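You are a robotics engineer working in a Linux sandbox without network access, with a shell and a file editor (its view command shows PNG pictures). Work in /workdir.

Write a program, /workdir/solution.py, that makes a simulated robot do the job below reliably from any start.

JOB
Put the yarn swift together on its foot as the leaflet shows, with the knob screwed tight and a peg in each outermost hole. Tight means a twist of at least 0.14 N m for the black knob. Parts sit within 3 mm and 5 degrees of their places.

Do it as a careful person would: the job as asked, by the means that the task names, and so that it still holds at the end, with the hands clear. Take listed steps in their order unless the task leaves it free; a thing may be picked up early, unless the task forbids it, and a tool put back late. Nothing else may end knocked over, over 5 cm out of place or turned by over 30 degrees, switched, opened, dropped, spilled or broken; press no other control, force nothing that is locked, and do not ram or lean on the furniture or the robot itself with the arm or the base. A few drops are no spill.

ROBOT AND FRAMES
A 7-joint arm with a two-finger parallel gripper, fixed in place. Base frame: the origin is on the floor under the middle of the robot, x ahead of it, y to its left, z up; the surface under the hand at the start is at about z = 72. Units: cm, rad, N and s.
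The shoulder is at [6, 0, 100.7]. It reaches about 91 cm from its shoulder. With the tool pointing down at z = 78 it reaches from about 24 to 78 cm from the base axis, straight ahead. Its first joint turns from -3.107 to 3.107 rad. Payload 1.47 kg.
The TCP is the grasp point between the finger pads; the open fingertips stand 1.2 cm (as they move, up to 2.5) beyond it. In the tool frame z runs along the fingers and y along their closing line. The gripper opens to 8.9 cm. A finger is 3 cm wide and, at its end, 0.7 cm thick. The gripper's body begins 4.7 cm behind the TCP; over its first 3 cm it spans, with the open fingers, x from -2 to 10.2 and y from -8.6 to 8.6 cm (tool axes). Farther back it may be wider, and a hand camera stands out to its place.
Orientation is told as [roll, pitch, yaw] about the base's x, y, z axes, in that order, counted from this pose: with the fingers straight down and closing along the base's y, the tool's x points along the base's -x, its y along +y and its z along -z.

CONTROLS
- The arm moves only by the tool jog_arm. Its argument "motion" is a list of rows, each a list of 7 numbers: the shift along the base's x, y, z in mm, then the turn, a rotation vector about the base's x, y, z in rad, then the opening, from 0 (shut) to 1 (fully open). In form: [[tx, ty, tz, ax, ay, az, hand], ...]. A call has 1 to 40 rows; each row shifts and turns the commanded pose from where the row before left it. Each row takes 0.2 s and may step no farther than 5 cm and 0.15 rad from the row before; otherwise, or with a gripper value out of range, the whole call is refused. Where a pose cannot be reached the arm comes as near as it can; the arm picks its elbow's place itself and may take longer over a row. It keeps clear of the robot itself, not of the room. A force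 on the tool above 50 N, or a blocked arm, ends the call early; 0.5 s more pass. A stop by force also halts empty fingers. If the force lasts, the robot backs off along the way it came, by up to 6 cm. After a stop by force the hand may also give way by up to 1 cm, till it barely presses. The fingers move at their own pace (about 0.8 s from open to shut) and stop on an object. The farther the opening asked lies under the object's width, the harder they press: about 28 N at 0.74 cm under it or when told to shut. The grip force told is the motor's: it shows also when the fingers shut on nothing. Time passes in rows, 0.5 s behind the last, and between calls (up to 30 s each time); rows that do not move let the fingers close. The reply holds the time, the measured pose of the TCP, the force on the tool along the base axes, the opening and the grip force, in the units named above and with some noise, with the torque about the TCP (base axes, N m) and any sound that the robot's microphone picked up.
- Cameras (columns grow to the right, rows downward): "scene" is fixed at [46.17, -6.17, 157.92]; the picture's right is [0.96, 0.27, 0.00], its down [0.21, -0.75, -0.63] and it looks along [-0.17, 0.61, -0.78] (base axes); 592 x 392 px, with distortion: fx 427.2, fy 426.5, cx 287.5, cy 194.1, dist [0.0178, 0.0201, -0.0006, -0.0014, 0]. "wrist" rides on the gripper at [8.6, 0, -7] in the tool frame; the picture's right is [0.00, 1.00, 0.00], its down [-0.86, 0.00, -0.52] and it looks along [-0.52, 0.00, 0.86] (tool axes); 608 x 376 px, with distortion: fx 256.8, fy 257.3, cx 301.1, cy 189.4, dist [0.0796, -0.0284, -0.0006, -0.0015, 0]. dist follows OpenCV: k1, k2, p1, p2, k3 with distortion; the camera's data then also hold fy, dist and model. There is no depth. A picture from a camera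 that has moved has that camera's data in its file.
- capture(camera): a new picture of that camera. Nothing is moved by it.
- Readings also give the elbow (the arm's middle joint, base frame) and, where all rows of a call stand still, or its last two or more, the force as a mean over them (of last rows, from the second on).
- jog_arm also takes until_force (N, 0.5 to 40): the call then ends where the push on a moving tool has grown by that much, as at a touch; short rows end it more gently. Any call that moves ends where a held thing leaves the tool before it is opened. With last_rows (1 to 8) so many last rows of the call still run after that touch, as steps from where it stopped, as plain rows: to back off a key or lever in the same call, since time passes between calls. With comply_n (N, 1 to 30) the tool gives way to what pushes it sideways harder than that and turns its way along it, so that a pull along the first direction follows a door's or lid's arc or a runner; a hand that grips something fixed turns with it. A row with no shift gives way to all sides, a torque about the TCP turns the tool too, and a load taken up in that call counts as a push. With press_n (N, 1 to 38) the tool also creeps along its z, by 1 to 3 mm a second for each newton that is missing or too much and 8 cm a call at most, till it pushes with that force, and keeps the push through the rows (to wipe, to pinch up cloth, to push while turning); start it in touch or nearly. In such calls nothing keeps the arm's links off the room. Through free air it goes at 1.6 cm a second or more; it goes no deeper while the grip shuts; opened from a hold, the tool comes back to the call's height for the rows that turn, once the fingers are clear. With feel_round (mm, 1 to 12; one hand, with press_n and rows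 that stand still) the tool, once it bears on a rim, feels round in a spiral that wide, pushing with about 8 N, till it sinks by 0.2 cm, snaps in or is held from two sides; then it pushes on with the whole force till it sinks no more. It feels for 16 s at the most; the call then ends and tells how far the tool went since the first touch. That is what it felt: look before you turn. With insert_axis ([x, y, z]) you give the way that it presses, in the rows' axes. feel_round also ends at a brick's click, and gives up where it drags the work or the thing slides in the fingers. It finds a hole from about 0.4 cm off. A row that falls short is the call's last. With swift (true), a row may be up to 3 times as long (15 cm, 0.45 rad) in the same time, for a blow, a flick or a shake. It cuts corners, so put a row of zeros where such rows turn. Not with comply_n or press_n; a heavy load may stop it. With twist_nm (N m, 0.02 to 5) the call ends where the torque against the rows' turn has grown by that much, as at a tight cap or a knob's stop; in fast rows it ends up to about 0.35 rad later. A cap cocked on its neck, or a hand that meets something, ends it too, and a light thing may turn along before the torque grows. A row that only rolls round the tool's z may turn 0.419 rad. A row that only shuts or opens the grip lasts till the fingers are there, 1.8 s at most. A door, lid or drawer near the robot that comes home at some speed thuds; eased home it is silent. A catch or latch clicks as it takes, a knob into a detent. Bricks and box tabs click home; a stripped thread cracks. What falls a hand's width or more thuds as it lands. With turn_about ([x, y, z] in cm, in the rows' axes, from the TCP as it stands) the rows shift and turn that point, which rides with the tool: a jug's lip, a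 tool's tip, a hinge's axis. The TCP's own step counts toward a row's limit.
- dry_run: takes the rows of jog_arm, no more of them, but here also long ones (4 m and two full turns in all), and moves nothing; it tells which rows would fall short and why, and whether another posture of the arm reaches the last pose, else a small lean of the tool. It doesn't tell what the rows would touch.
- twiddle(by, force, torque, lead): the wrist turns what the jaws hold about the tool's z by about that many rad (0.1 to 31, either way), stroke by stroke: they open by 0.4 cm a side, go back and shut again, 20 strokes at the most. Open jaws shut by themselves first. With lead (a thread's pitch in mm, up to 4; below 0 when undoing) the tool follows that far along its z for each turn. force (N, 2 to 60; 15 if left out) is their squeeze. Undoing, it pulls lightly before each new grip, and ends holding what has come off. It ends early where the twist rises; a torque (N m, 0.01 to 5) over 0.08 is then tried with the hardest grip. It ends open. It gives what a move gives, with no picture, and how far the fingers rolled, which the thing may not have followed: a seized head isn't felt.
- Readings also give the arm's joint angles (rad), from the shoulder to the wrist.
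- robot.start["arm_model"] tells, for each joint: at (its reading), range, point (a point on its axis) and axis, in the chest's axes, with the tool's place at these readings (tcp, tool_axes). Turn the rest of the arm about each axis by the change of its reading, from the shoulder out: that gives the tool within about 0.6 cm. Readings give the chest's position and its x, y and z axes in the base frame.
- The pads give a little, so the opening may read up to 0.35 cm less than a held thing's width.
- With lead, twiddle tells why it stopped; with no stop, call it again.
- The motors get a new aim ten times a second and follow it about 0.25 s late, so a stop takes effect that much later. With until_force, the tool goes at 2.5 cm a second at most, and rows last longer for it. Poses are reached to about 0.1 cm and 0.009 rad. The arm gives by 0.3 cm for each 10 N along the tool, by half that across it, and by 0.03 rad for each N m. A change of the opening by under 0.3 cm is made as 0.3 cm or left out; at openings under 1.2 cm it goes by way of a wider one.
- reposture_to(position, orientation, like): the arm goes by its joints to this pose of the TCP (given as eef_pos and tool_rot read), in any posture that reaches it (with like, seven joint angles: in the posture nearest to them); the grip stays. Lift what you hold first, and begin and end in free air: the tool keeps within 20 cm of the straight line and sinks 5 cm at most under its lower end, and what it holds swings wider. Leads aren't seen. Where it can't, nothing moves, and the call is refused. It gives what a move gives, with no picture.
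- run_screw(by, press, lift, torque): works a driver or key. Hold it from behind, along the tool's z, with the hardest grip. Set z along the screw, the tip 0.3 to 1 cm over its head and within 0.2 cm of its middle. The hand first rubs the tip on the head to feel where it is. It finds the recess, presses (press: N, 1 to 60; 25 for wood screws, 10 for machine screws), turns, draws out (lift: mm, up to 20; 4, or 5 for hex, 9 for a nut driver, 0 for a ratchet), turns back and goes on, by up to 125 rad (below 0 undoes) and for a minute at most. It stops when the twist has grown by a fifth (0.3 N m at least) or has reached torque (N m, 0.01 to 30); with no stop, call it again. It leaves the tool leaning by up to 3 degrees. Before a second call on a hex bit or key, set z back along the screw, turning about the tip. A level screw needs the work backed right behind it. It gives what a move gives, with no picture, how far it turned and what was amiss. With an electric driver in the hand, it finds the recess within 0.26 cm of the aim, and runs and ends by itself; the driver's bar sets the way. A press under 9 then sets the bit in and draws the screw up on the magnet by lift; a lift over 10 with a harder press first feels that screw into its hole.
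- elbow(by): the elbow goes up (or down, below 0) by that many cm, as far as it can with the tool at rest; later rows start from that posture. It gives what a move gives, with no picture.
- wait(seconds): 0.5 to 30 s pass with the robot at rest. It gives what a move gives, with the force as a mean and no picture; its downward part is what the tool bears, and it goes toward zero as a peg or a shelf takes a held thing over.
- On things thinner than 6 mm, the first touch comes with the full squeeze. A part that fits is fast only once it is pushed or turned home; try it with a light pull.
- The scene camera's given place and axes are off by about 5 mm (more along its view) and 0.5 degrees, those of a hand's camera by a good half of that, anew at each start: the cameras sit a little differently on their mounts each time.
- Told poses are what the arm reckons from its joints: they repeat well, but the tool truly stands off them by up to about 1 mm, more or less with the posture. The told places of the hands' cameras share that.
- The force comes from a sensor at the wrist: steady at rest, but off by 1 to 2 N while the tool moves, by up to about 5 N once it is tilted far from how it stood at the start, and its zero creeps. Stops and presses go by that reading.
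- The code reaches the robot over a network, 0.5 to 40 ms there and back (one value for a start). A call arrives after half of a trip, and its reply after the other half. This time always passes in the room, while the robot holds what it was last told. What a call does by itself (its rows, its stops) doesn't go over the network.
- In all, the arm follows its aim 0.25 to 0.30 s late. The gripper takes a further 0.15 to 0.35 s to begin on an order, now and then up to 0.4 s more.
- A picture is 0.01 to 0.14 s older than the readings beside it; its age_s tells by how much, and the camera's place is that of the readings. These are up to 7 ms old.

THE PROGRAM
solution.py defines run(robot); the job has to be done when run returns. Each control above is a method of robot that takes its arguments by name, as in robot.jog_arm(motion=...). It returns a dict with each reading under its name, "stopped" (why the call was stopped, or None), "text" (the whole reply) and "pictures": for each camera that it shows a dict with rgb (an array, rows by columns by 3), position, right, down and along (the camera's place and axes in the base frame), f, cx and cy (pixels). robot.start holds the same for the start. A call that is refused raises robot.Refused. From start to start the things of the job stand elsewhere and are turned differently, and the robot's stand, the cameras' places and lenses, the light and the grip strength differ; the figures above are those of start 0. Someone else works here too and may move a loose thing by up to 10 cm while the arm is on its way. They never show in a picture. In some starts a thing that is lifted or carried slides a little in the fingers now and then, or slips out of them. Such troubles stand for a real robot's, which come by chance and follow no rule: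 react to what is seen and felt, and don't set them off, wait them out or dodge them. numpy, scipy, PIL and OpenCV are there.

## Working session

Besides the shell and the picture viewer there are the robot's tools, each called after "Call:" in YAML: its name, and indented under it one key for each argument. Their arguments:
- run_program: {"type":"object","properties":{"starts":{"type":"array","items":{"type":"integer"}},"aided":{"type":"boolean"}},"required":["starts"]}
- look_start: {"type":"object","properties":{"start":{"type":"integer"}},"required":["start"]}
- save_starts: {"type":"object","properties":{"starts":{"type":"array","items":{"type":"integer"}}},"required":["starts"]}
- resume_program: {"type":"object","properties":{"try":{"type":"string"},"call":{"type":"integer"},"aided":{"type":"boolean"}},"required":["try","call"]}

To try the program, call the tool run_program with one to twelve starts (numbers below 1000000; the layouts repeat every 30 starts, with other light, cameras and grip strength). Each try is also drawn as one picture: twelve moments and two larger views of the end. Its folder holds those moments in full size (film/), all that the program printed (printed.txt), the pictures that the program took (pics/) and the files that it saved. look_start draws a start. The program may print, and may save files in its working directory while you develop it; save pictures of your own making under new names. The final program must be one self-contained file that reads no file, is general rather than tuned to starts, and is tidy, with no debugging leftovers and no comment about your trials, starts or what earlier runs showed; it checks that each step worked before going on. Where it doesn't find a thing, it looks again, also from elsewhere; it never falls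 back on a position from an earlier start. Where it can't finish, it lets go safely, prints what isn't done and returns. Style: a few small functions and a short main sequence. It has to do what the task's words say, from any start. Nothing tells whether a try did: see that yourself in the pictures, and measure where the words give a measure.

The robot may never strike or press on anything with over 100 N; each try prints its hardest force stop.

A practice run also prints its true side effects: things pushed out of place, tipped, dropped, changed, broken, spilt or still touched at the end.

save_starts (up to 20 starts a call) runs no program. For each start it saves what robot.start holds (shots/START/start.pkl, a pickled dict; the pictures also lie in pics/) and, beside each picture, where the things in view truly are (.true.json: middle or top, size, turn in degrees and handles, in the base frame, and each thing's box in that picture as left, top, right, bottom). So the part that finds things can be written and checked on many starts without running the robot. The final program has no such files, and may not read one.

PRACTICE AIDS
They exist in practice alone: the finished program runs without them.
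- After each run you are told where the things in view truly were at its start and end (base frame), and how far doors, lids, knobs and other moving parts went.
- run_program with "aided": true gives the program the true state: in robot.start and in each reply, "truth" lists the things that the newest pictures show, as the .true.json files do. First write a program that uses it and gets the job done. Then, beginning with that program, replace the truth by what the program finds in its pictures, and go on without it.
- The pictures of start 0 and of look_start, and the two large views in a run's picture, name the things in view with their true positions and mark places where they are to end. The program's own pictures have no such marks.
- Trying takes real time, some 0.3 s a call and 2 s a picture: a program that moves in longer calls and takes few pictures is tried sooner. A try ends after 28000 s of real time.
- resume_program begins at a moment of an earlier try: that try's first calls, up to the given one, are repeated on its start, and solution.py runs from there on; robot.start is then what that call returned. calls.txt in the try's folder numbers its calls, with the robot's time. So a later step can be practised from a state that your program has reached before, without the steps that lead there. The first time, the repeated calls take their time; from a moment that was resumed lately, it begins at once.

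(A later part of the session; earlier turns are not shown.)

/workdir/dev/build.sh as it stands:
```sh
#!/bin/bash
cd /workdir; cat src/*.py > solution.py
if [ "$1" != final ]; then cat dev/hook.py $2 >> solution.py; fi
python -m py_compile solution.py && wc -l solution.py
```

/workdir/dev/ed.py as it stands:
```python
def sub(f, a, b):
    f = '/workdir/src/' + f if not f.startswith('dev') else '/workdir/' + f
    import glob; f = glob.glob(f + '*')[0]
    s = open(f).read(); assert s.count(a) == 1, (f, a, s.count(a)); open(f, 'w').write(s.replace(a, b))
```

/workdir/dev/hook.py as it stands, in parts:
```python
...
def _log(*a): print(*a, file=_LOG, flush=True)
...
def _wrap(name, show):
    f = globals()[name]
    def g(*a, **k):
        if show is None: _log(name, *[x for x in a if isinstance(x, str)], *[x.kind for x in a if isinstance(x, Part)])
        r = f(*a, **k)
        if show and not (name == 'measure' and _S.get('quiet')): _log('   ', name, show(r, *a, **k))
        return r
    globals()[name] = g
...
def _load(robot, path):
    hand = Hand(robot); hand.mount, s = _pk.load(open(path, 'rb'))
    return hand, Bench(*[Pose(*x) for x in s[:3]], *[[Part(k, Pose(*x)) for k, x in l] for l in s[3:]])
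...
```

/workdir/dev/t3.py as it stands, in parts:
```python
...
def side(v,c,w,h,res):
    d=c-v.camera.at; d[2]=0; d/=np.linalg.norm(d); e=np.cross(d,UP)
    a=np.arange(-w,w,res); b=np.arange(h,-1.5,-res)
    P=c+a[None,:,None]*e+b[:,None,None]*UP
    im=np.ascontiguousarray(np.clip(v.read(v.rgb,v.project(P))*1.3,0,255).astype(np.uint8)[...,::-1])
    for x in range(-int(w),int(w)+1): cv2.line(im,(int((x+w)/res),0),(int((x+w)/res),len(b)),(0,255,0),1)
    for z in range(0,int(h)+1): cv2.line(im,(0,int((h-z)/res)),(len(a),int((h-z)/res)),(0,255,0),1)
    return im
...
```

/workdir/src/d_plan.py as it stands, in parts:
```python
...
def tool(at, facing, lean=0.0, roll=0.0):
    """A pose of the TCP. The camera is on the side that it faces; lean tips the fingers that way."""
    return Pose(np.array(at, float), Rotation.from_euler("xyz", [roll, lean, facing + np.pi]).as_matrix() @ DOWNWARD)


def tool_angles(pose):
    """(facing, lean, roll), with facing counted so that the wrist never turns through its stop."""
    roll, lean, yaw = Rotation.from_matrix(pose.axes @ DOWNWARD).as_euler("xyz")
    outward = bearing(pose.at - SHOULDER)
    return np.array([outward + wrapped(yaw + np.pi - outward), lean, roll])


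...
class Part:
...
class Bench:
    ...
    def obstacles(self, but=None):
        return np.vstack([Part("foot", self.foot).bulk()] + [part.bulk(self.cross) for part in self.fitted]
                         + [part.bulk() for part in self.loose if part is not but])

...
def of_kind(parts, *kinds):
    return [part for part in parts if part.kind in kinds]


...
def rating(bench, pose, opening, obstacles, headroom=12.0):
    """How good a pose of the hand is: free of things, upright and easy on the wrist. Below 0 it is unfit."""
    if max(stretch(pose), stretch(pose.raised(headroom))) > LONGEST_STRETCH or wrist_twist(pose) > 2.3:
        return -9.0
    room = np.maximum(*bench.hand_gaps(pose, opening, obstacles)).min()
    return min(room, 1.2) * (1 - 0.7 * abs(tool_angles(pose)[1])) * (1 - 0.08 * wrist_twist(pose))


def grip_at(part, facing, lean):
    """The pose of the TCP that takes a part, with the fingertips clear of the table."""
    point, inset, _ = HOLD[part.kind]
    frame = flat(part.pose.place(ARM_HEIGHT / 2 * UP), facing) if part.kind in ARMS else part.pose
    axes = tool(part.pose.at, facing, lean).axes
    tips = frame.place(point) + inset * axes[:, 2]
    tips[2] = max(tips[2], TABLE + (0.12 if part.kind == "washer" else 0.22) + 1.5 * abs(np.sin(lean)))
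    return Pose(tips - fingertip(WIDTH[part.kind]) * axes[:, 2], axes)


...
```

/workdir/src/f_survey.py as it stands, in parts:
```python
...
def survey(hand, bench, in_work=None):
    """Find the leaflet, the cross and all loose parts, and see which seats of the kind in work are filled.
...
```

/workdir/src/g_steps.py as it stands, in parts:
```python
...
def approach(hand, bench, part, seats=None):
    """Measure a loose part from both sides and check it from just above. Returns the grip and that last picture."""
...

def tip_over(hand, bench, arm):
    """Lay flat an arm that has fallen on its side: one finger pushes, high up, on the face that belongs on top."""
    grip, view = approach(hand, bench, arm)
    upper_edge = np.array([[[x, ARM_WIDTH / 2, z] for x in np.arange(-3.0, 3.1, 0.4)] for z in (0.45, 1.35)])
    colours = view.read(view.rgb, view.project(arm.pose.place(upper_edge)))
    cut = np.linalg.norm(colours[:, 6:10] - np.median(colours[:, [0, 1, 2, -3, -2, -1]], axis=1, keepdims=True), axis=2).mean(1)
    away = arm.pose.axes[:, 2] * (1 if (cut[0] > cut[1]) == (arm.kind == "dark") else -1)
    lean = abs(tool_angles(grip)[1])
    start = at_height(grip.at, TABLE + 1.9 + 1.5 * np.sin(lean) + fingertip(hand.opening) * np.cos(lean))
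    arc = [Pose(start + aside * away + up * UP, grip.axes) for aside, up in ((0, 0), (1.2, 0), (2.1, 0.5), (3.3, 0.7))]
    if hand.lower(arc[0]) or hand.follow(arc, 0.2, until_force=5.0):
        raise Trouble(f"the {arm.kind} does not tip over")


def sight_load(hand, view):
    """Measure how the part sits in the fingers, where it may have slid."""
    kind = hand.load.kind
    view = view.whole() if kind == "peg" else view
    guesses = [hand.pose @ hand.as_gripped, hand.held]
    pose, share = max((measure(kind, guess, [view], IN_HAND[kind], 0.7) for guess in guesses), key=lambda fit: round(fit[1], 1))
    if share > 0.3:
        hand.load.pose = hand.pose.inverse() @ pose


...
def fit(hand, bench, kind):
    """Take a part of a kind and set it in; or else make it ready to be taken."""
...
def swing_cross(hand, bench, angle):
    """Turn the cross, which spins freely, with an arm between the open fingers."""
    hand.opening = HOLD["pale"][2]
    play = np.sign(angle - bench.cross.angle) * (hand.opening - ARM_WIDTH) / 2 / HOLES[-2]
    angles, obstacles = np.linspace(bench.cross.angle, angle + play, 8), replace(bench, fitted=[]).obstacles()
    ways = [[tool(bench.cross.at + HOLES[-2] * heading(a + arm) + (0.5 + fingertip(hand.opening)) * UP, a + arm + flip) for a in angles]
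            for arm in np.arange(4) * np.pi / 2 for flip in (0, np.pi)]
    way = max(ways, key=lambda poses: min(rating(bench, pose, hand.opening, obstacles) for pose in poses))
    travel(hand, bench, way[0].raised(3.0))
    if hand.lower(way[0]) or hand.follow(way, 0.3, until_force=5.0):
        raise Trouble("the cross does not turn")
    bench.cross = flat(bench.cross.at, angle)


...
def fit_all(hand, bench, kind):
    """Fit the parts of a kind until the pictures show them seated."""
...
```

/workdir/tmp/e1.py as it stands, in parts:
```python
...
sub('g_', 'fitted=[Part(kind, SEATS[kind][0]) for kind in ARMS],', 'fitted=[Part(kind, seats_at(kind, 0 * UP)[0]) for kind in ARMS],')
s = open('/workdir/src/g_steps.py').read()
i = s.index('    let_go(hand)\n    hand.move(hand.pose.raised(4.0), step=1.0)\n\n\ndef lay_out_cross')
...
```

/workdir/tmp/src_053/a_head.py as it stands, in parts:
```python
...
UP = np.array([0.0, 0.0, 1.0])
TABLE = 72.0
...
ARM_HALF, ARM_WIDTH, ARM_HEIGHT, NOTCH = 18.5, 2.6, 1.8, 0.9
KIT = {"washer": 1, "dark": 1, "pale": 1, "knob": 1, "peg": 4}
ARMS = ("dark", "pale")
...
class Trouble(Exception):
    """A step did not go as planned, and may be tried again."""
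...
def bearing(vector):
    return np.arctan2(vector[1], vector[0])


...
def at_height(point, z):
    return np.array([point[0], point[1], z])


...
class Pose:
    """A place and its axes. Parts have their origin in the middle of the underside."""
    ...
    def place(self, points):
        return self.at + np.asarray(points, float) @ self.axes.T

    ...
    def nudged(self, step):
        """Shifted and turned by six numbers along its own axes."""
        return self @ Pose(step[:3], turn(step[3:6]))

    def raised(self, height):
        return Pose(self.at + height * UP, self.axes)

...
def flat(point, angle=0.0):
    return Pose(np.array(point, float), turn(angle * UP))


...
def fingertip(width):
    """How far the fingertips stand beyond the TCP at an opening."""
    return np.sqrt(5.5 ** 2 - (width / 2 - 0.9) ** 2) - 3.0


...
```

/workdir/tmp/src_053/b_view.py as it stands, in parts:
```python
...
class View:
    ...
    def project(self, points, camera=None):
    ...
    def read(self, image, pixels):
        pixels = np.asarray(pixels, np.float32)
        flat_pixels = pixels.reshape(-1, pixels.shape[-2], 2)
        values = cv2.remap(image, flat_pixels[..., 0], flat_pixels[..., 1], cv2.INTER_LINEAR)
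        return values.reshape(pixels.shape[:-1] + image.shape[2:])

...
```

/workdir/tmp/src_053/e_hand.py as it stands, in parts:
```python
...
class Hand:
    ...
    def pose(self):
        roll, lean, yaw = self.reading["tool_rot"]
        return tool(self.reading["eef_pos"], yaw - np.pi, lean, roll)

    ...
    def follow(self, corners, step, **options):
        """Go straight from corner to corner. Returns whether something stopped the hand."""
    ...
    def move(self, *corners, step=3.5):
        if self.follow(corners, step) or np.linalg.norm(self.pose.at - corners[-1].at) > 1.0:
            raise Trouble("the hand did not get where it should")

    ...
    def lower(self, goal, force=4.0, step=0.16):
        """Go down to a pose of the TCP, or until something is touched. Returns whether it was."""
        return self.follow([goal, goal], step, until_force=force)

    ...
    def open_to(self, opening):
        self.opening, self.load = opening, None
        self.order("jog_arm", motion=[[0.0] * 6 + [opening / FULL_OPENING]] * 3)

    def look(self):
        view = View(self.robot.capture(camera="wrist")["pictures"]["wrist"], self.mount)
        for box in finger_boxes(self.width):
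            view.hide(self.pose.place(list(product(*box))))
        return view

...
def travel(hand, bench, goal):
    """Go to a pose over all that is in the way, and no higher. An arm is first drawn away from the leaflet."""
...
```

```bash
cd /workdir && cat > tmp/x.py <<'EOF'

def _state(tag):
    for t in _S['truth']:
        if t['name'] == 'dark swift arm' and 'yaw' in t: _log('      TRUTH', tag, t['centre'], t['tilt'], t['yaw'])
def _run(robot):
    hand, bench = _load(robot, '/workdir/tmp/st.pkl')
    survey(hand, bench, 'dark')
    arm = of_kind(bench.loose, 'dark')[0]
    grip, view = approach(hand, bench, arm)
    upper_edge = np.array([[[x, ARM_WIDTH / 2, z] for x in np.arange(-3.0, 3.1, 0.4)] for z in (0.45, 1.35)])
    colours = view.read(view.rgb, view.project(arm.pose.place(upper_edge)))
    cut = np.linalg.norm(colours[:, 6:10] - np.median(colours[:, [0, 1, 2, -3, -2, -1]], axis=1, keepdims=True), axis=2).mean(1)
    away = arm.pose.axes[:, 2] * (1 if (cut[0] > cut[1]) == (arm.kind == "dark") else -1)
    lean = abs(tool_angles(grip)[1]); _log('lean', lean, 'away', away)
    start = at_height(grip.at, TABLE + 1.9 + 1.5 * np.sin(lean) + fingertip(hand.opening) * np.cos(lean))
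    hand.lower(Pose(start, grip.axes)); hand.look(); _state('start')
    for aside, up in ((1.1, 0), (1.5, 0.4), (1.9, 0.8), (2.3, 1.05), (2.8, 1.2), (3.3, 1.3)):
        hand.follow([Pose(start + aside * away + up * UP, grip.axes)], 0.2, until_force=5.0); hand.look(); _state((aside, up, hand.pose.at - start))
    hand.move(hand.pose.raised(4)); hand.look(); _state('end')
EOF
dev/build.sh dev tmp/x.py
```

```text
1448 solution.py
```

Call:
resume_program:
  try: "053_start120"
  call: 55
  aided: true

```text
start 120: the program ran to its end; ended at 178 s after 28 calls; force stops 0; side effects: none; picture: runs/055_start120/film.png
truly, at the start (base frame, cm): brass washer middle [39.5, 27.6, 73.4], turned -49.0 degrees; dark swift arm middle [20.6, 54.2, 72.9], turned -18.0 degrees; pale swift arm middle [19.4, 80.5, 72.9], turned -40.0 degrees; swift peg middle [53.5, 37.2, 77.5], turned -49.0 degrees; swift peg middle [51.0, 40.1, 77.5], turned -49.0 degrees; swift peg middle [50.6, 34.7, 77.5], turned -49.0 degrees; swift peg middle [48.1, 37.6, 77.5], turned -49.0 degrees; black knob middle [24.1, 33.7, 73.0], turned 82.0 degrees
truly, at the end (base frame, cm): brass washer middle [30.7, 47.7, 77.5], turned -29.0 degrees; dark swift arm middle [22.2, 53.9, 73.3], turned 160.0 degrees; pale swift arm middle [19.4, 80.5, 72.9], turned -40.0 degrees; swift peg middle [53.5, 37.2, 77.5], turned -49.0 degrees; swift peg middle [51.0, 40.1, 77.5], turned -49.0 degrees; swift peg middle [50.6, 34.7, 77.5], turned -49.0 degrees; swift peg middle [48.1, 37.6, 77.5], turned -49.0 degrees; black knob middle [24.1, 33.7, 73.0], turned 82.0 degrees; peg board middle [42.9, 30.5, 73.0], turned -49.0 degrees; leaflet middle [53.8, 63.0, 85.3], turned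 -43.0 degrees
truly, parts that move: light switch rocker turns from -7 (shut) to 7 (open) degrees: 7 at the start, 7 to 7 on the way, 7 at the end
```

```bash
cd /workdir && grep -a 'TRUTH\|lean\|jog' runs/055_start120/log.txt | tail -30
```

```text
lean 0.0 away [-0.95  0.32 -0.  ]
  [13] jog_arm t=166.7 [21.88, 51.91, 76.34] F [0.3, 0.6, -0.3] w 4.25    
      TRUTH start [22.5, 53.7, 73.3] 90 161.0
  [15] jog_arm t=168.9 [20.86, 52.3, 76.32] F [0.8, 0.6, -0.6] w 4.25    
      TRUTH (1.1, 0, array([-1.02,  0.33,  0.05])) [22.5, 53.7, 73.3] 90 161.0
  [17] jog_arm t=170.5 [20.44, 52.52, 76.62] F [0.5, 0.4, -0.2] w 4.25    
      TRUTH (1.5, 0.4, array([-1.44,  0.55,  0.35])) [22.3, 53.8, 73.3] 90 -19.0
  [19] jog_arm t=172.1 [20.12, 52.55, 77.1] F [0.4, 0.6, -0.3] w 4.25    
      TRUTH (1.9, 0.8, array([-1.76,  0.58,  0.83])) [22.2, 53.9, 73.3] 90 160.0
  [21] jog_arm t=173.8 [19.67, 52.77, 77.3] F [0.6, 0.8, -0.7] w 4.25    
      TRUTH (2.3, 1.05, array([-2.21,  0.8 ,  1.03])) [22.2, 53.9, 73.3] 90 160.0
  [23] jog_arm t=175.4 [19.24, 52.8, 77.51] F [0.3, 0.8, -0.1] w 4.25    
      TRUTH (2.8, 1.2, array([-2.64,  0.83,  1.24])) [22.2, 53.9, 73.3] 90 160.0
  [25] jog_arm t=177.0 [18.73, 53.07, 77.5] F [0.6, 0.3, -0.4] w 4.25    
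      TRUTH (3.3, 1.3, array([-3.15,  1.1 ,  1.23])) [22.2, 53.9, 73.3] 90 160.0
      TRUTH end [22.2, 53.9, 73.3] 90 160.0
```

```bash
cd /workdir && python - <<'EOF'
import re
p='src/g_steps.py'; s=open(p).read()
a=s.index('def tip_over'); b=s.index('def sight_load')
new='''def upper_side(view, arm):
    """Where the face that belongs on top points, of an arm on its side. The dark arm's notch is in that face."""
    upper_edge = np.array([[[x, ARM_WIDTH / 2, z] for x in np.arange(-3.0, 3.1, 0.4)] for z in (0.45, 1.35)])
    colours = view.read(view.rgb, view.project(arm.pose.place(upper_edge)))
    wood = np.median(colours[:, [0, 1, 2, -3, -2, -1]], axis=1, keepdims=True)
    cut = np.linalg.norm(colours[:, 6:10] - wood, axis=2).mean(1)
    return arm.pose.axes[:, 2] * (1 if (cut[1] > cut[0]) == (arm.kind == "dark") else -1)


def tip_over(hand, bench, arm):
    """Lay flat an arm that has fallen on its side: roll it over its lower edge, so far that it topples."""
    away = -upper_side(approach(hand, bench, arm)[1], arm)
    edge = flat(at_height(arm.pose.place(ARM_HEIGHT / 2 * UP) + ARM_HEIGHT / 2 * away, TABLE), bearing(away))
    grips = [tool([-ARM_HEIGHT / 2, along, 1.6 + fingertip(ARM_HEIGHT)], side * np.pi / 2)
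             for along in (-5, 5, -10, 10, -14, 14) for side in (-1, 1)]
    ways = [[edge.nudged(np.array([0, 0, 0.2 * roll, 0, roll, 0])) @ grip for roll in np.linspace(0, 0.8, 5)] for grip in grips]
    way = best_way(bench, ways, hand.opening, bench.obstacles(but=arm))
    travel(hand, bench, way[0].raised(3.0))
    if hand.lower(way[0]):
        raise Trouble(f"the fingers met something at the {arm.kind}")
    hand.open_to(0.0)
    if abs(hand.width - ARM_HEIGHT) < 0.35:
        hand.follow(way, 0.3, until_force=8.0)
    hand.open_to(hand.width + 0.9)
    hand.move(hand.pose.nudged(np.array([0, 0, -3.0, 0, 0, 0])), step=0.3)


'''
s=s[:a]+new+s[b:]
old='''    way = max(ways, key=lambda poses: min(rating(bench, pose, hand.opening, obstacles) for pose in poses))
'''
assert old in s
s=s.replace(old,'''    way = best_way(bench, ways, hand.opening, obstacles)
''')
open(p,'w').write(s)
p='src/d_plan.py'; s=open(p).read()
old='def grip_at('
s=s.replace(old,'''def best_way(bench, ways, opening, obstacles):
    """Of several rows of poses, the one whose worst pose rates best."""
    scores = [min(rating(bench, pose, opening, obstacles) for pose in way) for way in ways]
    if max(scores) < 0:
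        raise Trouble("there is no room for the hand")
    return ways[np.argmax(scores)]


'''+old)
open(p,'w').write(s)
EOF
cat > tmp/x.py <<'EOF'

_wrap('best_way', lambda r, *a: [p.at for p in r])
def _run(robot):
    hand, bench = _load(robot, '/workdir/tmp/st.pkl')
    survey(hand, bench, 'dark')
    fit_all(hand, bench, 'dark')
EOF
dev/build.sh dev tmp/x.py
```

```text
1456 solution.py
```

Call:
resume_program:
  try: "053_start120"
  call: 55
  aided: true

```text
start 120: the program ran to its end; ended at 256 s after 49 calls; force stops 0; side effects: none; picture: runs/056_start120/film.png
truly, at the start (base frame, cm): brass washer middle [39.5, 27.6, 73.4], turned -49.0 degrees; dark swift arm middle [20.6, 54.2, 72.9], turned -18.0 degrees; pale swift arm middle [19.4, 80.5, 72.9], turned -40.0 degrees; swift peg middle [53.5, 37.2, 77.5], turned -49.0 degrees; swift peg middle [51.0, 40.1, 77.5], turned -49.0 degrees; swift peg middle [50.6, 34.7, 77.5], turned -49.0 degrees; swift peg middle [48.1, 37.6, 77.5], turned -49.0 degrees; black knob middle [24.1, 33.7, 73.0], turned 82.0 degrees
truly, at the end (base frame, cm): brass washer middle [30.7, 47.7, 77.5], turned -29.0 degrees; dark swift arm middle [30.8, 47.7, 78.6], turned -75.0 degrees; pale swift arm middle [19.4, 80.5, 72.9], turned -40.0 degrees; swift peg middle [53.5, 37.2, 77.5], turned -49.0 degrees; swift peg middle [51.0, 40.1, 77.5], turned -49.0 degrees; swift peg middle [50.6, 34.7, 77.5], turned -49.0 degrees; swift peg middle [48.1, 37.6, 77.5], turned -49.0 degrees; black knob middle [24.1, 33.7, 73.0], turned 82.0 degrees; peg board middle [42.9, 30.5, 73.0], turned -49.0 degrees; leaflet middle [53.8, 63.0, 85.3], turned -43.0 degrees; light switch rocker middle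 [67.6, 64.7, 119.3], turned to 7.0 degrees (shut -7.0, open 7.0)
truly, parts that move: light switch rocker turns from -7 (shut) to 7 (open) degrees: 7 at the start, 7 to 7 on the way, 7 at the end
```

```bash
cd /workdir && cat runs/056_start120/log.txt | cut -c1-230 | sed -n '12,75p'
```

```text
    sight knob [24.14 33.69 72.  ]  [ 0.04 -0.01  0.  ] ;
    sight peg [48.13 37.58 72.5 ]  [ 0.03 -0.02  0.  ] ; [53.45 37.21 72.5 ]  [-0.05  0.01  0.  ] ; [50.97 40.08 72.5 ]  [-0.03 -0.02  0.  ] ; [50.55 34.7  72.5 ]  [-0.05 -0.    0.  ] ;
STATE dark 6
tip_over dark
  [8] pic 3 [15.27, 54.08, 85.12] [0.004, -0.004, -1.903]
  [10] pic 4 [28.5, 49.61, 85.18] [-0.004, 0.003, -1.899]
    measure dark [21.69 54.19 73.3 ] ang 71.2 tilt 90.0 moved [0.01 0.2  0.  ] share 0.83 views 2 | err [0.05 0.2  0.  ] truetilt 90
  [12] pic 5 [21.91, 52.0, 79.68] [0.002, -0.004, -1.899]
    measure dark [21.69 54.18 73.29] ang 71.2 tilt 90.0 moved [-0.   -0.01 -0.01] share 0.87 views 1 | err [ 0.04  0.19 -0.01] truetilt 90
    best_way [array([25.77, 63.36, 76.1 ]), array([24.99, 63.63, 76.24]), array([24.19, 63.9 , 76.21]), array([23.43, 64.16, 76.01]), array([22.73, 64.4 , 75.66])]
  [14] jog_arm t=168.8 [25.73, 63.32, 76.03] F [0.5, 0.8, -0.1] w 4.25    
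  [16] jog_arm t=174.9 [22.74, 64.49, 75.64] F [0.4, 0.5, -1.3] w 1.79    
survey dark
  [21] pic 6 [13.17, 58.25, 106.03] [-0.003, 0.007, -0.74]
  [23] pic 7 [29.87, 51.21, 106.0] [0.0, 0.117, -2.309]
  [25] pic 8 [41.87, 33.47, 106.01] [-0.002, 0.0, 2.405]
    find_cross []
    measure foot [30.7  47.68 72.  ] ang 0.0 tilt 0.0 moved [ 0.01 -0.05  0.  ] share 0.92 views 3 
    measure dark [30.7  47.69 77.7 ] ang 15.7 tilt 0.0 moved [-0.    0.01  0.  ] share 0.13 views 3 | err [10.1  -6.81  5.7 ] truetilt 0
    measure dark [30.74 47.7  77.31] ang 15.3 tilt 0.2 moved [ 0.05 -0.06 -0.39] share 0.12 views 3 | err [10.14 -6.8   5.31] truetilt 0
    is_seated False dark
    sight dark [20.6  54.47 72.  ]  [-0.   -0.03  0.  ] ;
    sight pale [19.33 80.52 72.  ]  [-0.07  0.02  0.  ] ;
    sight knob [24.11 33.67 72.  ]  [ 0.01 -0.03  0.  ] ;
    sight peg [48.12 37.57 72.5 ]  [ 0.02 -0.03  0.  ] ; [50.98 40.06 72.5 ]  [-0.02 -0.04  0.  ] ; [53.44 37.19 72.5 ]  [-0.06 -0.01  0.  ] ; [50.56 34.68 72.5 ]  [-0.04 -0.02  0.  ] ;
pick dark
  [27] pic 9 [13.32, 54.98, 84.72] [0.004, 0.0, -1.922]
  [29] pic 10 [26.49, 50.27, 84.68] [0.002, 0.0, -1.922]
    measure dark [20.56 54.5  72.  ] ang -110.1 tilt 0.0 moved [-0.04  0.02  0.  ] share 0.92 views 2 | err [-0.04 -0.    0.  ] truetilt 0
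  [31] pic 11 [19.83, 52.54, 79.26] [-0.003, -0.002, -1.923]
    measure dark [20.57 54.52 72.  ] ang -110.0 tilt 0.0 moved [0.01 0.03 0.  ] share 0.88 views 1 | err [-0.03  0.02  0.  ] truetilt 0
  [32] jog_arm t=217.0 [19.88, 52.6, 74.82] F [0.3, 0.7, -0.4] w 4.17    
insert
  [36] pic 12 [28.74, 47.26, 84.72] [0.0, -0.004, -2.881]
    measure dark [30.67 47.78 81.82] ang -165.1 tilt 0.9 moved [-0.02  0.01 -0.08] share 0.49 views 1 | err [-0.15 -0.02 -0.08] truetilt 0
    measure dark [30.67 47.78 81.82] ang -165.1 tilt 0.9 moved [-0.02  0.01 -0.08] share 0.49 views 1 | err [-0.15 -0.02 -0.08] truetilt 0
    measure foot [30.72 47.73 72.  ] ang 0.0 tilt 0.0 moved [ 0.03 -0.    0.  ] share 0.71 views 1 
    sight_seat [30.72 47.73 77.7 ] shift [0. 0. 0.]
  [41] jog_arm t=237.4 [28.8, 47.21, 80.77] F [-0.5, 0.6, -1.4] w 2.61    
    let_go dark [30.7  47.73 77.85] F [-0.5, 0.6, -1.4]
survey dark
  [45] pic 13 [13.11, 58.17, 105.99] [0.002, -0.004, -0.74]
  [47] pic 14 [29.81, 51.15, 106.01] [0.0, 0.12, -2.308]
  [49] pic 15 [42.0, 33.37, 106.03] [0.0, 0.002, 2.4]
    find_cross [15.]
    measure foot [30.69 47.7  72.  ] ang 0.0 tilt 0.0 moved [-0.   -0.03  0.  ] share 0.76 views 3 
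    measure dark [30.74 47.71 77.7 ] ang 14.9 tilt 0.0 moved [0.05 0.01 0.  ] share 0.84 views 3 | err [-0.06  0.01  0.  ] truetilt 0
    measure dark [30.77 47.71 77.71] ang 14.9 tilt 0.3 moved [0.03 0.   0.01] share 0.85 views 3 | err [-0.03  0.01  0.01] truetilt 0
    is_seated True dark
    sight pale [19.35 80.52 72.  ]  [-0.05  0.02  0.  ] ;
    sight knob [24.12 33.69 72.  ]  [ 0.02 -0.01  0.  ] ;
    sight peg [50.96 40.08 72.5 ]  [-0.04 -0.02  0.  ] ; [48.12 37.59 72.5 ]  [ 0.02 -0.01  0.  ] ; [53.45 37.2  72.5 ]  [-0.05 -0.    0.  ] ; [50.56 34.7  72.5 ]  [-0.04  0.    0.  ] ;
real 100 cpu 15 calls 49 pics 16
```

View /workdir/runs/056_start120/film.png

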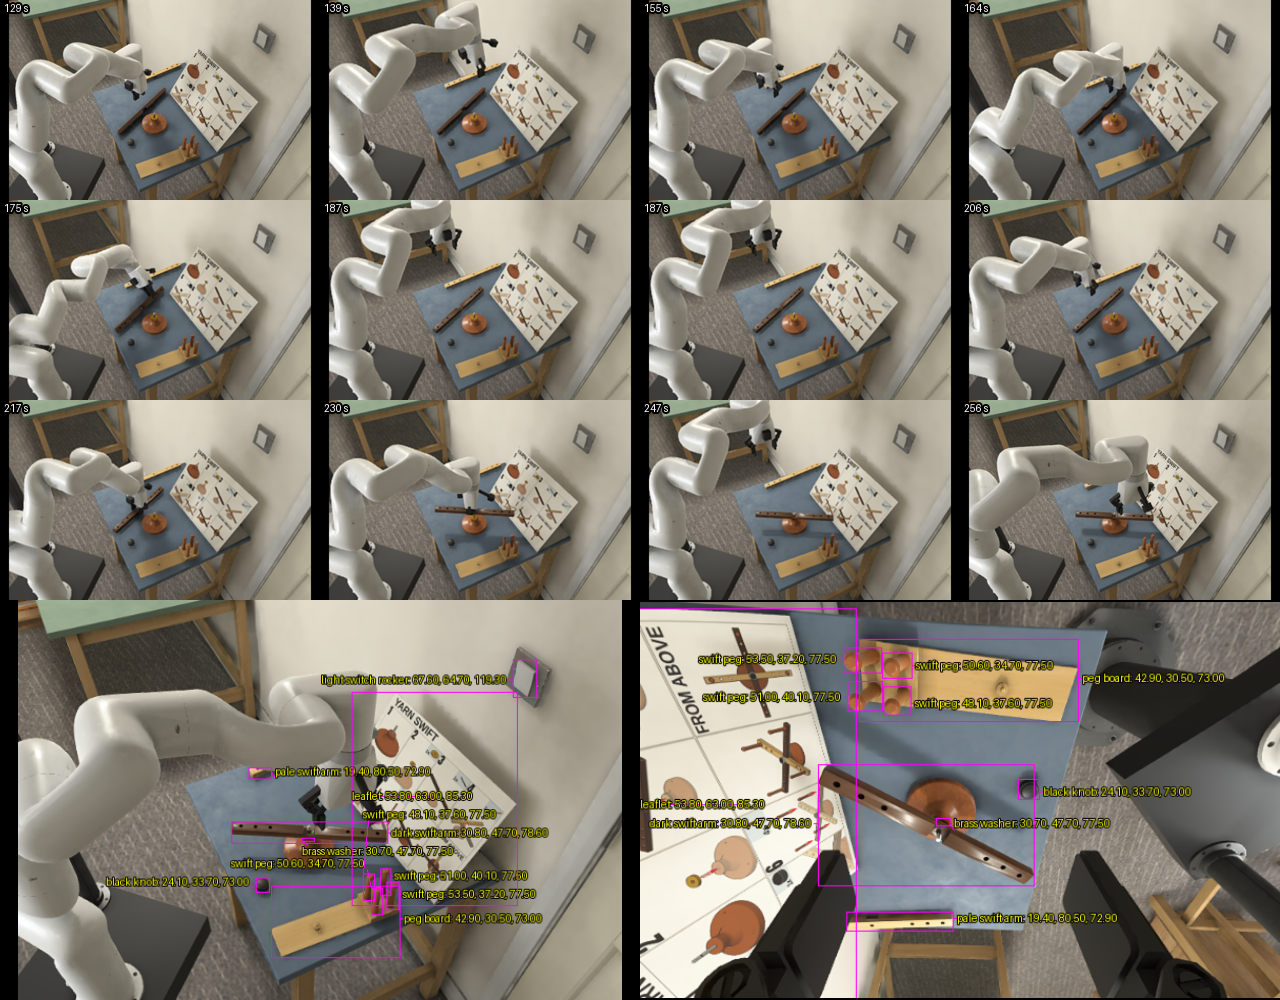

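```bash
cd /workdir/dev && python - <<'EOF'
from ed import sub
sub('f_', '''    if kind in ARMS:
        fits.sort(key=lambda fit: -fit[1])
    return [Part(kind, pose) for pose, share in fits if share > 0.4][:KIT[kind] - len(fitted)]''',
'''    if kind in ARMS:
        fits.sort(key=lambda fit: -fit[1])
    return [Part(kind, pose) for pose, share in fits if share > (0.65 if pose.tilt > 1 else 0.4)][:KIT[kind] - len(fitted)]''')
EOF
cd /workdir; cp -r src tmp/src_056; dev/build.sh dev
```

```text
1450 solution.py
```

Call:
run_program:
  starts: [150,151,152,153,154,155,156,157,158,159,160,161]
  aided: true

```text
start 150: the program ran to its end; ended at 780 s after 276 calls; force stops 0; side effects: none; picture: runs/057_start150/film.png
truly, at the start (base frame, cm): brass washer middle [39.5, 27.6, 73.4], turned -49.0 degrees; dark swift arm middle [20.6, 54.2, 72.9], turned -18.0 degrees; pale swift arm middle [19.4, 80.5, 72.9], turned -40.0 degrees; swift peg middle [53.5, 37.2, 77.5], turned -49.0 degrees; swift peg middle [51.0, 40.1, 77.5], turned -49.0 degrees; swift peg middle [50.6, 34.7, 77.5], turned -49.0 degrees; swift peg middle [48.1, 37.6, 77.5], turned -49.0 degrees; black knob middle [24.1, 33.7, 73.0], turned 82.0 degrees
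truly, at the end (base frame, cm): dark swift arm middle [30.8, 47.8, 78.6], turned 15.0 degrees; pale swift arm middle [30.7, 47.8, 78.6], turned -75.0 degrees; swift peg middle [15.1, 43.6, 83.0], turned 86.0 degrees; swift peg middle [46.4, 52.0, 83.0], turned 17.0 degrees; swift peg middle [26.4, 63.4, 83.0], turned -25.0 degrees; swift peg middle [35.1, 32.2, 83.0], turned -74.0 degrees; black knob middle [30.8, 47.7, 80.6], turned 77.0 degrees; peg board middle [42.9, 30.5, 73.0], turned -49.0 degrees; leaflet middle [53.8, 63.0, 85.3], turned -43.0 degrees; light switch rocker middle [67.6, 64.7, 119.3], turned to 7.0 degrees (shut -7.0, open 7.0)
truly, parts that move: light switch rocker turns from -7 (shut) to 7 (open) degrees: 7 at the start, 7 to 7 on the way, 7 at the end
a part slipped out of the fingers; looking again
the peg has slid in the fingers; looking again
The swift is put together.

start 151: the program ran to its end; ended at 788 s after 291 calls; force stops 0; side effects: none; picture: runs/057_start151/film.png
truly, at the start (base frame, cm): brass washer middle [50.3, 30.5, 73.4], turned -45.0 degrees; dark swift arm middle [28.9, 68.6, 72.9], turned -46.0 degrees; pale swift arm middle [27.6, 78.0, 72.9], turned -47.0 degrees; swift peg middle [63.6, 41.1, 77.5], turned -45.0 degrees; swift peg middle [60.9, 43.8, 77.5], turned -45.0 degrees; swift peg middle [60.9, 38.4, 77.5], turned -45.0 degrees; swift peg middle [58.2, 41.1, 77.5], turned -45.0 degrees; black knob middle [45.2, 42.7, 73.0], turned 135.0 degrees; peg board middle [53.4, 33.7, 73.0], turned -45.0 degrees
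truly, at the end (base frame, cm): dark swift arm middle [41.4, 51.2, 78.6], turned 15.0 degrees; pale swift arm middle [41.4, 51.2, 78.6], turned -74.0 degrees; swift peg middle [45.7, 35.6, 83.0], turned -67.0 degrees; swift peg middle [37.1, 66.9, 83.0], turned -57.0 degrees; swift peg middle [57.0, 55.8, 83.0], turned 59.0 degrees; swift peg middle [25.9, 46.7, 83.0], turned 23.0 degrees; black knob middle [41.4, 51.3, 80.6], turned 95.0 degrees; peg board middle [53.4, 33.7, 73.0], turned -45.0 degrees; leaflet middle [64.4, 67.2, 85.3], turned -45.0 degrees; light switch rocker middle [78.2, 68.3, 119.3], turned to 7.0 degrees (shut -7.0, open 7.0)
truly, parts that move: light switch rocker turns from -7 (shut) to 7 (open) degrees: 7 at the start, 7 to 7 on the way, 7 at the end
The swift is put together.

start 152: the program ran to its end; ended at 649 s after 222 calls; force stops 0; side effects: none; picture: runs/057_start152/film.png
truly, at the start (base frame, cm): brass washer middle [48.3, 31.1, 73.4], turned -51.0 degrees; dark swift arm middle [22.7, 63.1, 72.9], turned -48.0 degrees; pale swift arm middle [19.6, 71.3, 72.9], turned -47.0 degrees; swift peg middle [62.5, 40.3, 77.5], turned -51.0 degrees; swift peg middle [60.1, 43.2, 77.5], turned -51.0 degrees; swift peg middle [59.6, 37.9, 77.5], turned -51.0 degrees; swift peg middle [57.2, 40.8, 77.5], turned -51.0 degrees; black knob middle [38.1, 60.8, 73.0], turned 179.0 degrees
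truly, at the end (base frame, cm): dark swift arm middle [37.8, 47.7, 78.6], turned -46.0 degrees; pale swift arm middle [37.9, 47.8, 78.6], turned 44.0 degrees; swift peg middle [62.5, 40.3, 77.5], turned -51.0 degrees; swift peg middle [60.1, 43.2, 77.5], turned -51.0 degrees; swift peg middle [26.7, 58.0, 83.6], turned 68.0 degrees; swift peg middle [48.1, 40.0, 72.9], turned 13.0 degrees; black knob middle [37.8, 47.7, 80.6], turned -136.0 degrees; peg board middle [51.7, 33.9, 73.0], turned -51.0 degrees; leaflet middle [60.0, 63.3, 85.3], turned -42.0 degrees; light switch rocker middle [74.6, 64.7, 119.3], turned to 7.0 degrees (shut -7.0, open 7.0)
truly, parts that move: light switch rocker turns from -7 (shut) to 7 (open) degrees: 7 at the start, 7 to 7 on the way, 7 at the end
a part slipped out of the fingers; looking again
Not done: peg (not found: peg)

start 153: the program ran to its end; ended at 694 s after 253 calls; force stops 0; side effects: none; picture: runs/057_start153/film.png
truly, at the start (base frame, cm): brass washer middle [56.1, 21.0, 73.4], turned -35.0 degrees; dark swift arm middle [41.2, 59.3, 72.9], turned -46.0 degrees; pale swift arm middle [30.3, 60.2, 72.9], turned -45.0 degrees; swift peg middle [67.5, 33.6, 77.5], turned -35.0 degrees; swift peg middle [64.4, 35.9, 77.5], turned -35.0 degrees; swift peg middle [65.3, 30.6, 77.5], turned -35.0 degrees; swift peg middle [62.2, 32.8, 77.5], turned -35.0 degrees; black knob middle [33.6, 36.2, 73.0], turned -106.0 degrees; peg board middle [58.7, 24.7, 73.0], turned -35.0 degrees; leaflet middle [72.1, 52.7, 85.3], turned -45.0 degrees
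truly, at the end (base frame, cm): dark swift arm middle [48.4, 37.1, 78.6], turned 30.0 degrees; pale swift arm middle [48.4, 37.2, 78.6], turned -60.0 degrees; swift peg middle [62.5, 45.3, 83.0], turned 6.0 degrees; swift peg middle [34.4, 29.1, 83.0], turned 105.0 degrees; swift peg middle [56.5, 23.1, 83.0], turned -46.0 degrees; swift peg middle [40.3, 51.1, 83.0], turned -15.0 degrees; black knob middle [48.4, 37.1, 80.6], turned -166.0 degrees; peg board middle [58.7, 24.7, 73.0], turned -35.0 degrees; leaflet middle [72.1, 52.7, 85.3], turned -45.0 degrees
The swift is put together.

start 154: the program ran to its end; ended at 705 s after 249 calls; force stops 0; side effects: none; picture: runs/057_start154/film.png
truly, at the start (base frame, cm): brass washer middle [42.9, 26.5, 73.4], turned -28.0 degrees; dark swift arm middle [27.5, 59.5, 72.9], turned -47.0 degrees; pale swift arm middle [21.4, 64.9, 72.9], turned -46.0 degrees; swift peg middle [52.4, 40.6, 77.5], turned -28.0 degrees; swift peg middle [49.1, 42.4, 77.5], turned -28.0 degrees; swift peg middle [50.7, 37.2, 77.5], turned -28.0 degrees; swift peg middle [47.3, 39.0, 77.5], turned -28.0 degrees; black knob middle [21.5, 33.9, 73.0], turned 177.0 degrees; peg board middle [45.0, 30.5, 73.0], turned -28.0 degrees
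truly, at the end (base frame, cm): dark swift arm middle [37.8, 40.6, 78.6], turned 45.0 degrees; pale swift arm middle [37.8, 40.7, 78.6], turned -45.0 degrees; swift peg middle [26.3, 52.1, 83.0], turned 27.0 degrees; swift peg middle [49.3, 29.2, 83.0], turned -21.0 degrees; swift peg middle [49.3, 52.2, 83.0], turned 89.0 degrees; swift peg middle [26.4, 29.2, 83.0], turned 56.0 degrees; black knob middle [37.8, 40.7, 80.6], turned 126.0 degrees; peg board middle [45.0, 30.5, 73.0], turned -28.0 degrees; leaflet middle [60.0, 56.5, 85.3], turned -42.0 degrees
The swift is put together.

start 155: the program ran to its end; ended at 843 s after 315 calls; force stops 0; side effects: none; picture: runs/057_start155/film.png
truly, at the start (base frame, cm): brass washer middle [50.0, 30.3, 73.4], turned -52.0 degrees; dark swift arm middle [30.5, 63.8, 72.9], turned -48.0 degrees; pale swift arm middle [29.6, 73.3, 72.9], turned -46.0 degrees; swift peg middle [64.4, 39.3, 77.5], turned -52.0 degrees; swift peg middle [62.1, 42.3, 77.5], turned -52.0 degrees; swift peg middle [61.5, 36.9, 77.5], turned -52.0 degrees; swift peg middle [59.1, 39.9, 77.5], turned -52.0 degrees; black knob middle [29.7, 52.1, 73.0], turned -130.0 degrees; peg board middle [53.5, 33.1, 73.0], turned -52.0 degrees; leaflet middle [67.8, 63.5, 85.3], turned -45.0 degrees
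truly, at the end (base frame, cm): dark swift arm middle [44.9, 47.8, 78.6], turned 8.0 degrees; pale swift arm middle [44.9, 47.8, 78.6], turned -83.0 degrees; swift peg middle [61.0, 49.8, 83.0], turned -4.0 degrees; swift peg middle [28.8, 45.8, 83.0], turned 75.0 degrees; swift peg middle [47.0, 31.7, 83.0], turned -74.0 degrees; swift peg middle [42.7, 63.8, 83.0], turned -55.0 degrees; black knob middle [44.9, 47.7, 80.6], turned -163.0 degrees; peg board middle [53.5, 33.1, 73.0], turned -52.0 degrees; leaflet middle [67.8, 63.5, 85.3], turned -45.0 degrees
the peg has slid in the fingers; looking again
the peg has slid in the fingers; looking again
The swift is put together.

start 156: the program ran to its end; ended at 673 s after 277 calls; force stops 0; side effects: none; picture: runs/057_start156/film.png
truly, at the start (base frame, cm): brass washer middle [47.7, 22.3, 73.4], turned -36.0 degrees; dark swift arm middle [25.3, 56.4, 72.9], turned -45.0 degrees; pale swift arm middle [23.8, 64.3, 72.9], turned -42.0 degrees; swift peg middle [59.2, 34.9, 77.5], turned -36.0 degrees; swift peg middle [56.1, 37.1, 77.5], turned -36.0 degrees; swift peg middle [56.9, 31.8, 77.5], turned -36.0 degrees; swift peg middle [53.9, 34.0, 77.5], turned -36.0 degrees; black knob middle [39.5, 31.2, 73.0], turned -159.0 degrees; peg board middle [50.3, 26.0, 73.0], turned -36.0 degrees
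truly, at the end (base frame, cm): dark swift arm middle [37.9, 40.6, 78.6], turned 45.0 degrees; pale swift arm middle [37.8, 40.6, 78.6], turned -45.0 degrees; swift peg middle [59.2, 34.9, 77.5], turned -36.0 degrees; swift peg middle [56.1, 37.1, 77.5], turned -36.0 degrees; swift peg middle [56.9, 31.8, 77.5], turned -36.0 degrees; swift peg middle [53.9, 34.0, 77.5], turned -36.0 degrees; black knob middle [37.8, 40.7, 81.3], turned -174.0 degrees; peg board middle [50.3, 26.0, 73.0], turned -36.0 degrees; leaflet middle [60.3, 56.5, 85.3], turned -42.0 degrees
a part slipped out of the fingers; looking again
the knob is not where it was; looking again
Not done: knob, peg (not found: knob)

start 157: the program ran to its end; ended at 700 s after 248 calls; force stops 0; side effects: none; picture: runs/057_start157/film.png
truly, at the start (base frame, cm): brass washer middle [39.5, 20.6, 73.4], turned -54.0 degrees; dark swift arm middle [23.5, 54.1, 72.9], turned -47.0 degrees; pale swift arm middle [16.8, 62.4, 72.9], turned -47.0 degrees; swift peg middle [54.3, 29.0, 77.5], turned -54.0 degrees; swift peg middle [52.1, 32.1, 77.5], turned -54.0 degrees; swift peg middle [51.2, 26.7, 77.5], turned -54.0 degrees; swift peg middle [49.0, 29.8, 77.5], turned -54.0 degrees; black knob middle [21.3, 35.2, 73.0], turned 165.0 degrees; peg board middle [43.1, 23.3, 73.0], turned -54.0 degrees
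truly, at the end (base frame, cm): dark swift arm middle [34.3, 37.1, 78.6], turned 37.0 degrees; pale swift arm middle [34.3, 37.1, 78.6], turned -53.0 degrees; swift peg middle [24.6, 50.2, 83.0], turned 23.0 degrees; swift peg middle [44.0, 24.1, 83.0], turned -47.0 degrees; swift peg middle [21.3, 27.4, 83.0], turned 44.0 degrees; swift peg middle [47.2, 46.8, 83.0], turned 83.0 degrees; black knob middle [34.3, 37.1, 80.6], turned 114.0 degrees; peg board middle [43.1, 23.3, 73.0], turned -54.0 degrees; leaflet middle [57.3, 52.9, 85.3], turned -46.0 degrees
The swift is put together.

start 158: the program ran to its end; ended at 690 s after 244 calls; force stops 0; side effects: none; picture: runs/057_start158/film.png
truly, at the start (base frame, cm): brass washer middle [50.9, 26.5, 73.4], turned -47.0 degrees; dark swift arm middle [32.3, 43.2, 72.9], turned -156.0 degrees; pale swift arm middle [22.2, 63.7, 72.9], turned -44.0 degrees; swift peg middle [64.5, 36.7, 77.5], turned -47.0 degrees; swift peg middle [61.9, 39.5, 77.5], turned -47.0 degrees; swift peg middle [61.7, 34.1, 77.5], turned -47.0 degrees; swift peg middle [59.1, 36.9, 77.5], turned -47.0 degrees; black knob middle [46.3, 18.4, 73.4], turned -5.0 degrees
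truly, at the end (base frame, cm): dark swift arm middle [41.4, 44.2, 78.6], turned 22.0 degrees; pale swift arm middle [41.4, 44.2, 78.6], turned -68.0 degrees; swift peg middle [26.3, 38.1, 83.0], turned 97.0 degrees; swift peg middle [56.4, 50.4, 83.0], turned 7.0 degrees; swift peg middle [35.2, 59.2, 83.0], turned -23.0 degrees; swift peg middle [47.5, 29.2, 83.0], turned -56.0 degrees; black knob middle [41.4, 44.2, 80.6], turned 29.0 degrees; peg board middle [54.2, 29.6, 73.0], turned -47.0 degrees; leaflet middle [62.4, 59.7, 85.3], turned -48.0 degrees
The swift is put together.

start 159: the program ran to its end; ended at 693 s after 244 calls; force stops 0; side effects: none; picture: runs/057_start159/film.png
truly, at the start (base frame, cm): brass washer middle [37.9, 22.7, 73.4], turned -52.0 degrees; dark swift arm middle [17.9, 56.6, 72.9], turned -46.0 degrees; pale swift arm middle [21.8, 71.6, 72.9], turned 125.0 degrees; swift peg middle [52.4, 31.6, 77.5], turned -52.0 degrees; swift peg middle [50.1, 34.6, 77.5], turned -52.0 degrees; swift peg middle [49.4, 29.3, 77.5], turned -52.0 degrees; swift peg middle [47.1, 32.3, 77.5], turned -52.0 degrees; black knob middle [35.2, 50.1, 73.0], turned 72.0 degrees; peg board middle [41.5, 25.5, 73.0], turned -52.0 degrees; leaflet middle [53.2, 57.3, 85.3], turned -46.0 degrees
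truly, at the end (base frame, cm): dark swift arm middle [30.7, 40.7, 78.6], turned 7.0 degrees; pale swift arm middle [30.7, 40.7, 78.6], turned 97.0 degrees; swift peg middle [46.8, 42.6, 83.0], turned 16.0 degrees; swift peg middle [14.6, 38.7, 83.0], turned -65.0 degrees; swift peg middle [28.8, 56.8, 83.0], turned -126.0 degrees; swift peg middle [32.7, 24.6, 83.0], turned -86.0 degrees; black knob middle [30.8, 40.7, 80.6], turned 112.0 degrees; peg board middle [41.5, 25.4, 73.0], turned -52.0 degrees; leaflet middle [53.2, 57.3, 85.3], turned -46.0 degrees; light switch rocker middle [67.6, 57.7, 119.3], turned to 7.0 degrees (shut -7.0, open 7.0)
truly, parts that move: light switch rocker turns from -7 (shut) to 7 (open) degrees: 7 at the start, 7 to 7 on the way, 7 at the end
The swift is put together.

start 160: the program ran to its end; ended at 816 s after 297 calls; force stops 0; side effects: none; picture: runs/057_start160/film.png
truly, at the start (base frame, cm): brass washer middle [58.9, 16.4, 73.4], turned -42.0 degrees; dark swift arm middle [36.4, 55.1, 72.9], turned -43.0 degrees; pale swift arm middle [29.4, 60.1, 72.9], turned -53.0 degrees; swift peg middle [71.6, 27.6, 77.5], turned -42.0 degrees; swift peg middle [68.8, 30.2, 77.5], turned -42.0 degrees; swift peg middle [69.1, 24.8, 77.5], turned -42.0 degrees; swift peg middle [66.3, 27.4, 77.5], turned -42.0 degrees; black knob middle [54.9, 44.6, 73.0], turned 6.0 degrees
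truly, at the end (base frame, cm): dark swift arm middle [48.4, 37.2, 78.6], turned 15.0 degrees; pale swift arm middle [48.5, 37.1, 78.6], turned -75.0 degrees; swift peg middle [32.8, 32.8, 83.0], turned 94.0 degrees; swift peg middle [64.1, 41.4, 83.0], turned 13.0 degrees; swift peg middle [44.1, 52.8, 83.0], turned 12.0 degrees; swift peg middle [52.7, 21.5, 83.0], turned -57.0 degrees; black knob middle [48.4, 37.1, 80.6], turned -53.0 degrees; peg board middle [61.9, 19.8, 73.0], turned -42.0 degrees; leaflet middle [70.9, 53.4, 85.3], turned -47.0 degrees
the peg has slid in the fingers; looking again
The swift is put together.

start 161: the program ran to its end; ended at 684 s after 241 calls; force stops 0; side effects: none; picture: runs/057_start161/film.png
truly, at the start (base frame, cm): brass washer middle [39.2, 28.6, 73.4], turned -46.0 degrees; dark swift arm middle [21.6, 65.2, 72.9], turned -46.0 degrees; pale swift arm middle [18.8, 71.3, 72.9], turned -47.0 degrees; swift peg middle [52.8, 38.9, 77.5], turned -46.0 degrees; swift peg middle [50.1, 41.6, 77.5], turned -46.0 degrees; swift peg middle [50.0, 36.3, 77.5], turned -46.0 degrees; swift peg middle [47.4, 39.0, 77.5], turned -46.0 degrees; black knob middle [27.8, 58.4, 73.0], turned -156.0 degrees; peg board middle [42.5, 31.7, 73.0], turned -46.0 degrees
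truly, at the end (base frame, cm): dark swift arm middle [34.3, 44.2, 78.6], turned 45.0 degrees; pale swift arm middle [34.3, 44.2, 78.6], turned -46.0 degrees; swift peg middle [22.9, 55.7, 83.0], turned 29.0 degrees; swift peg middle [45.7, 32.6, 83.0], turned -40.0 degrees; swift peg middle [45.8, 55.6, 83.0], turned -1.0 degrees; swift peg middle [22.7, 32.8, 83.0], turned 49.0 degrees; black knob middle [34.3, 44.2, 80.6], turned -148.0 degrees; peg board middle [42.5, 31.7, 73.0], turned -46.0 degrees; leaflet middle [57.1, 59.2, 85.3], turned -45.0 degrees
The swift is put together.
```

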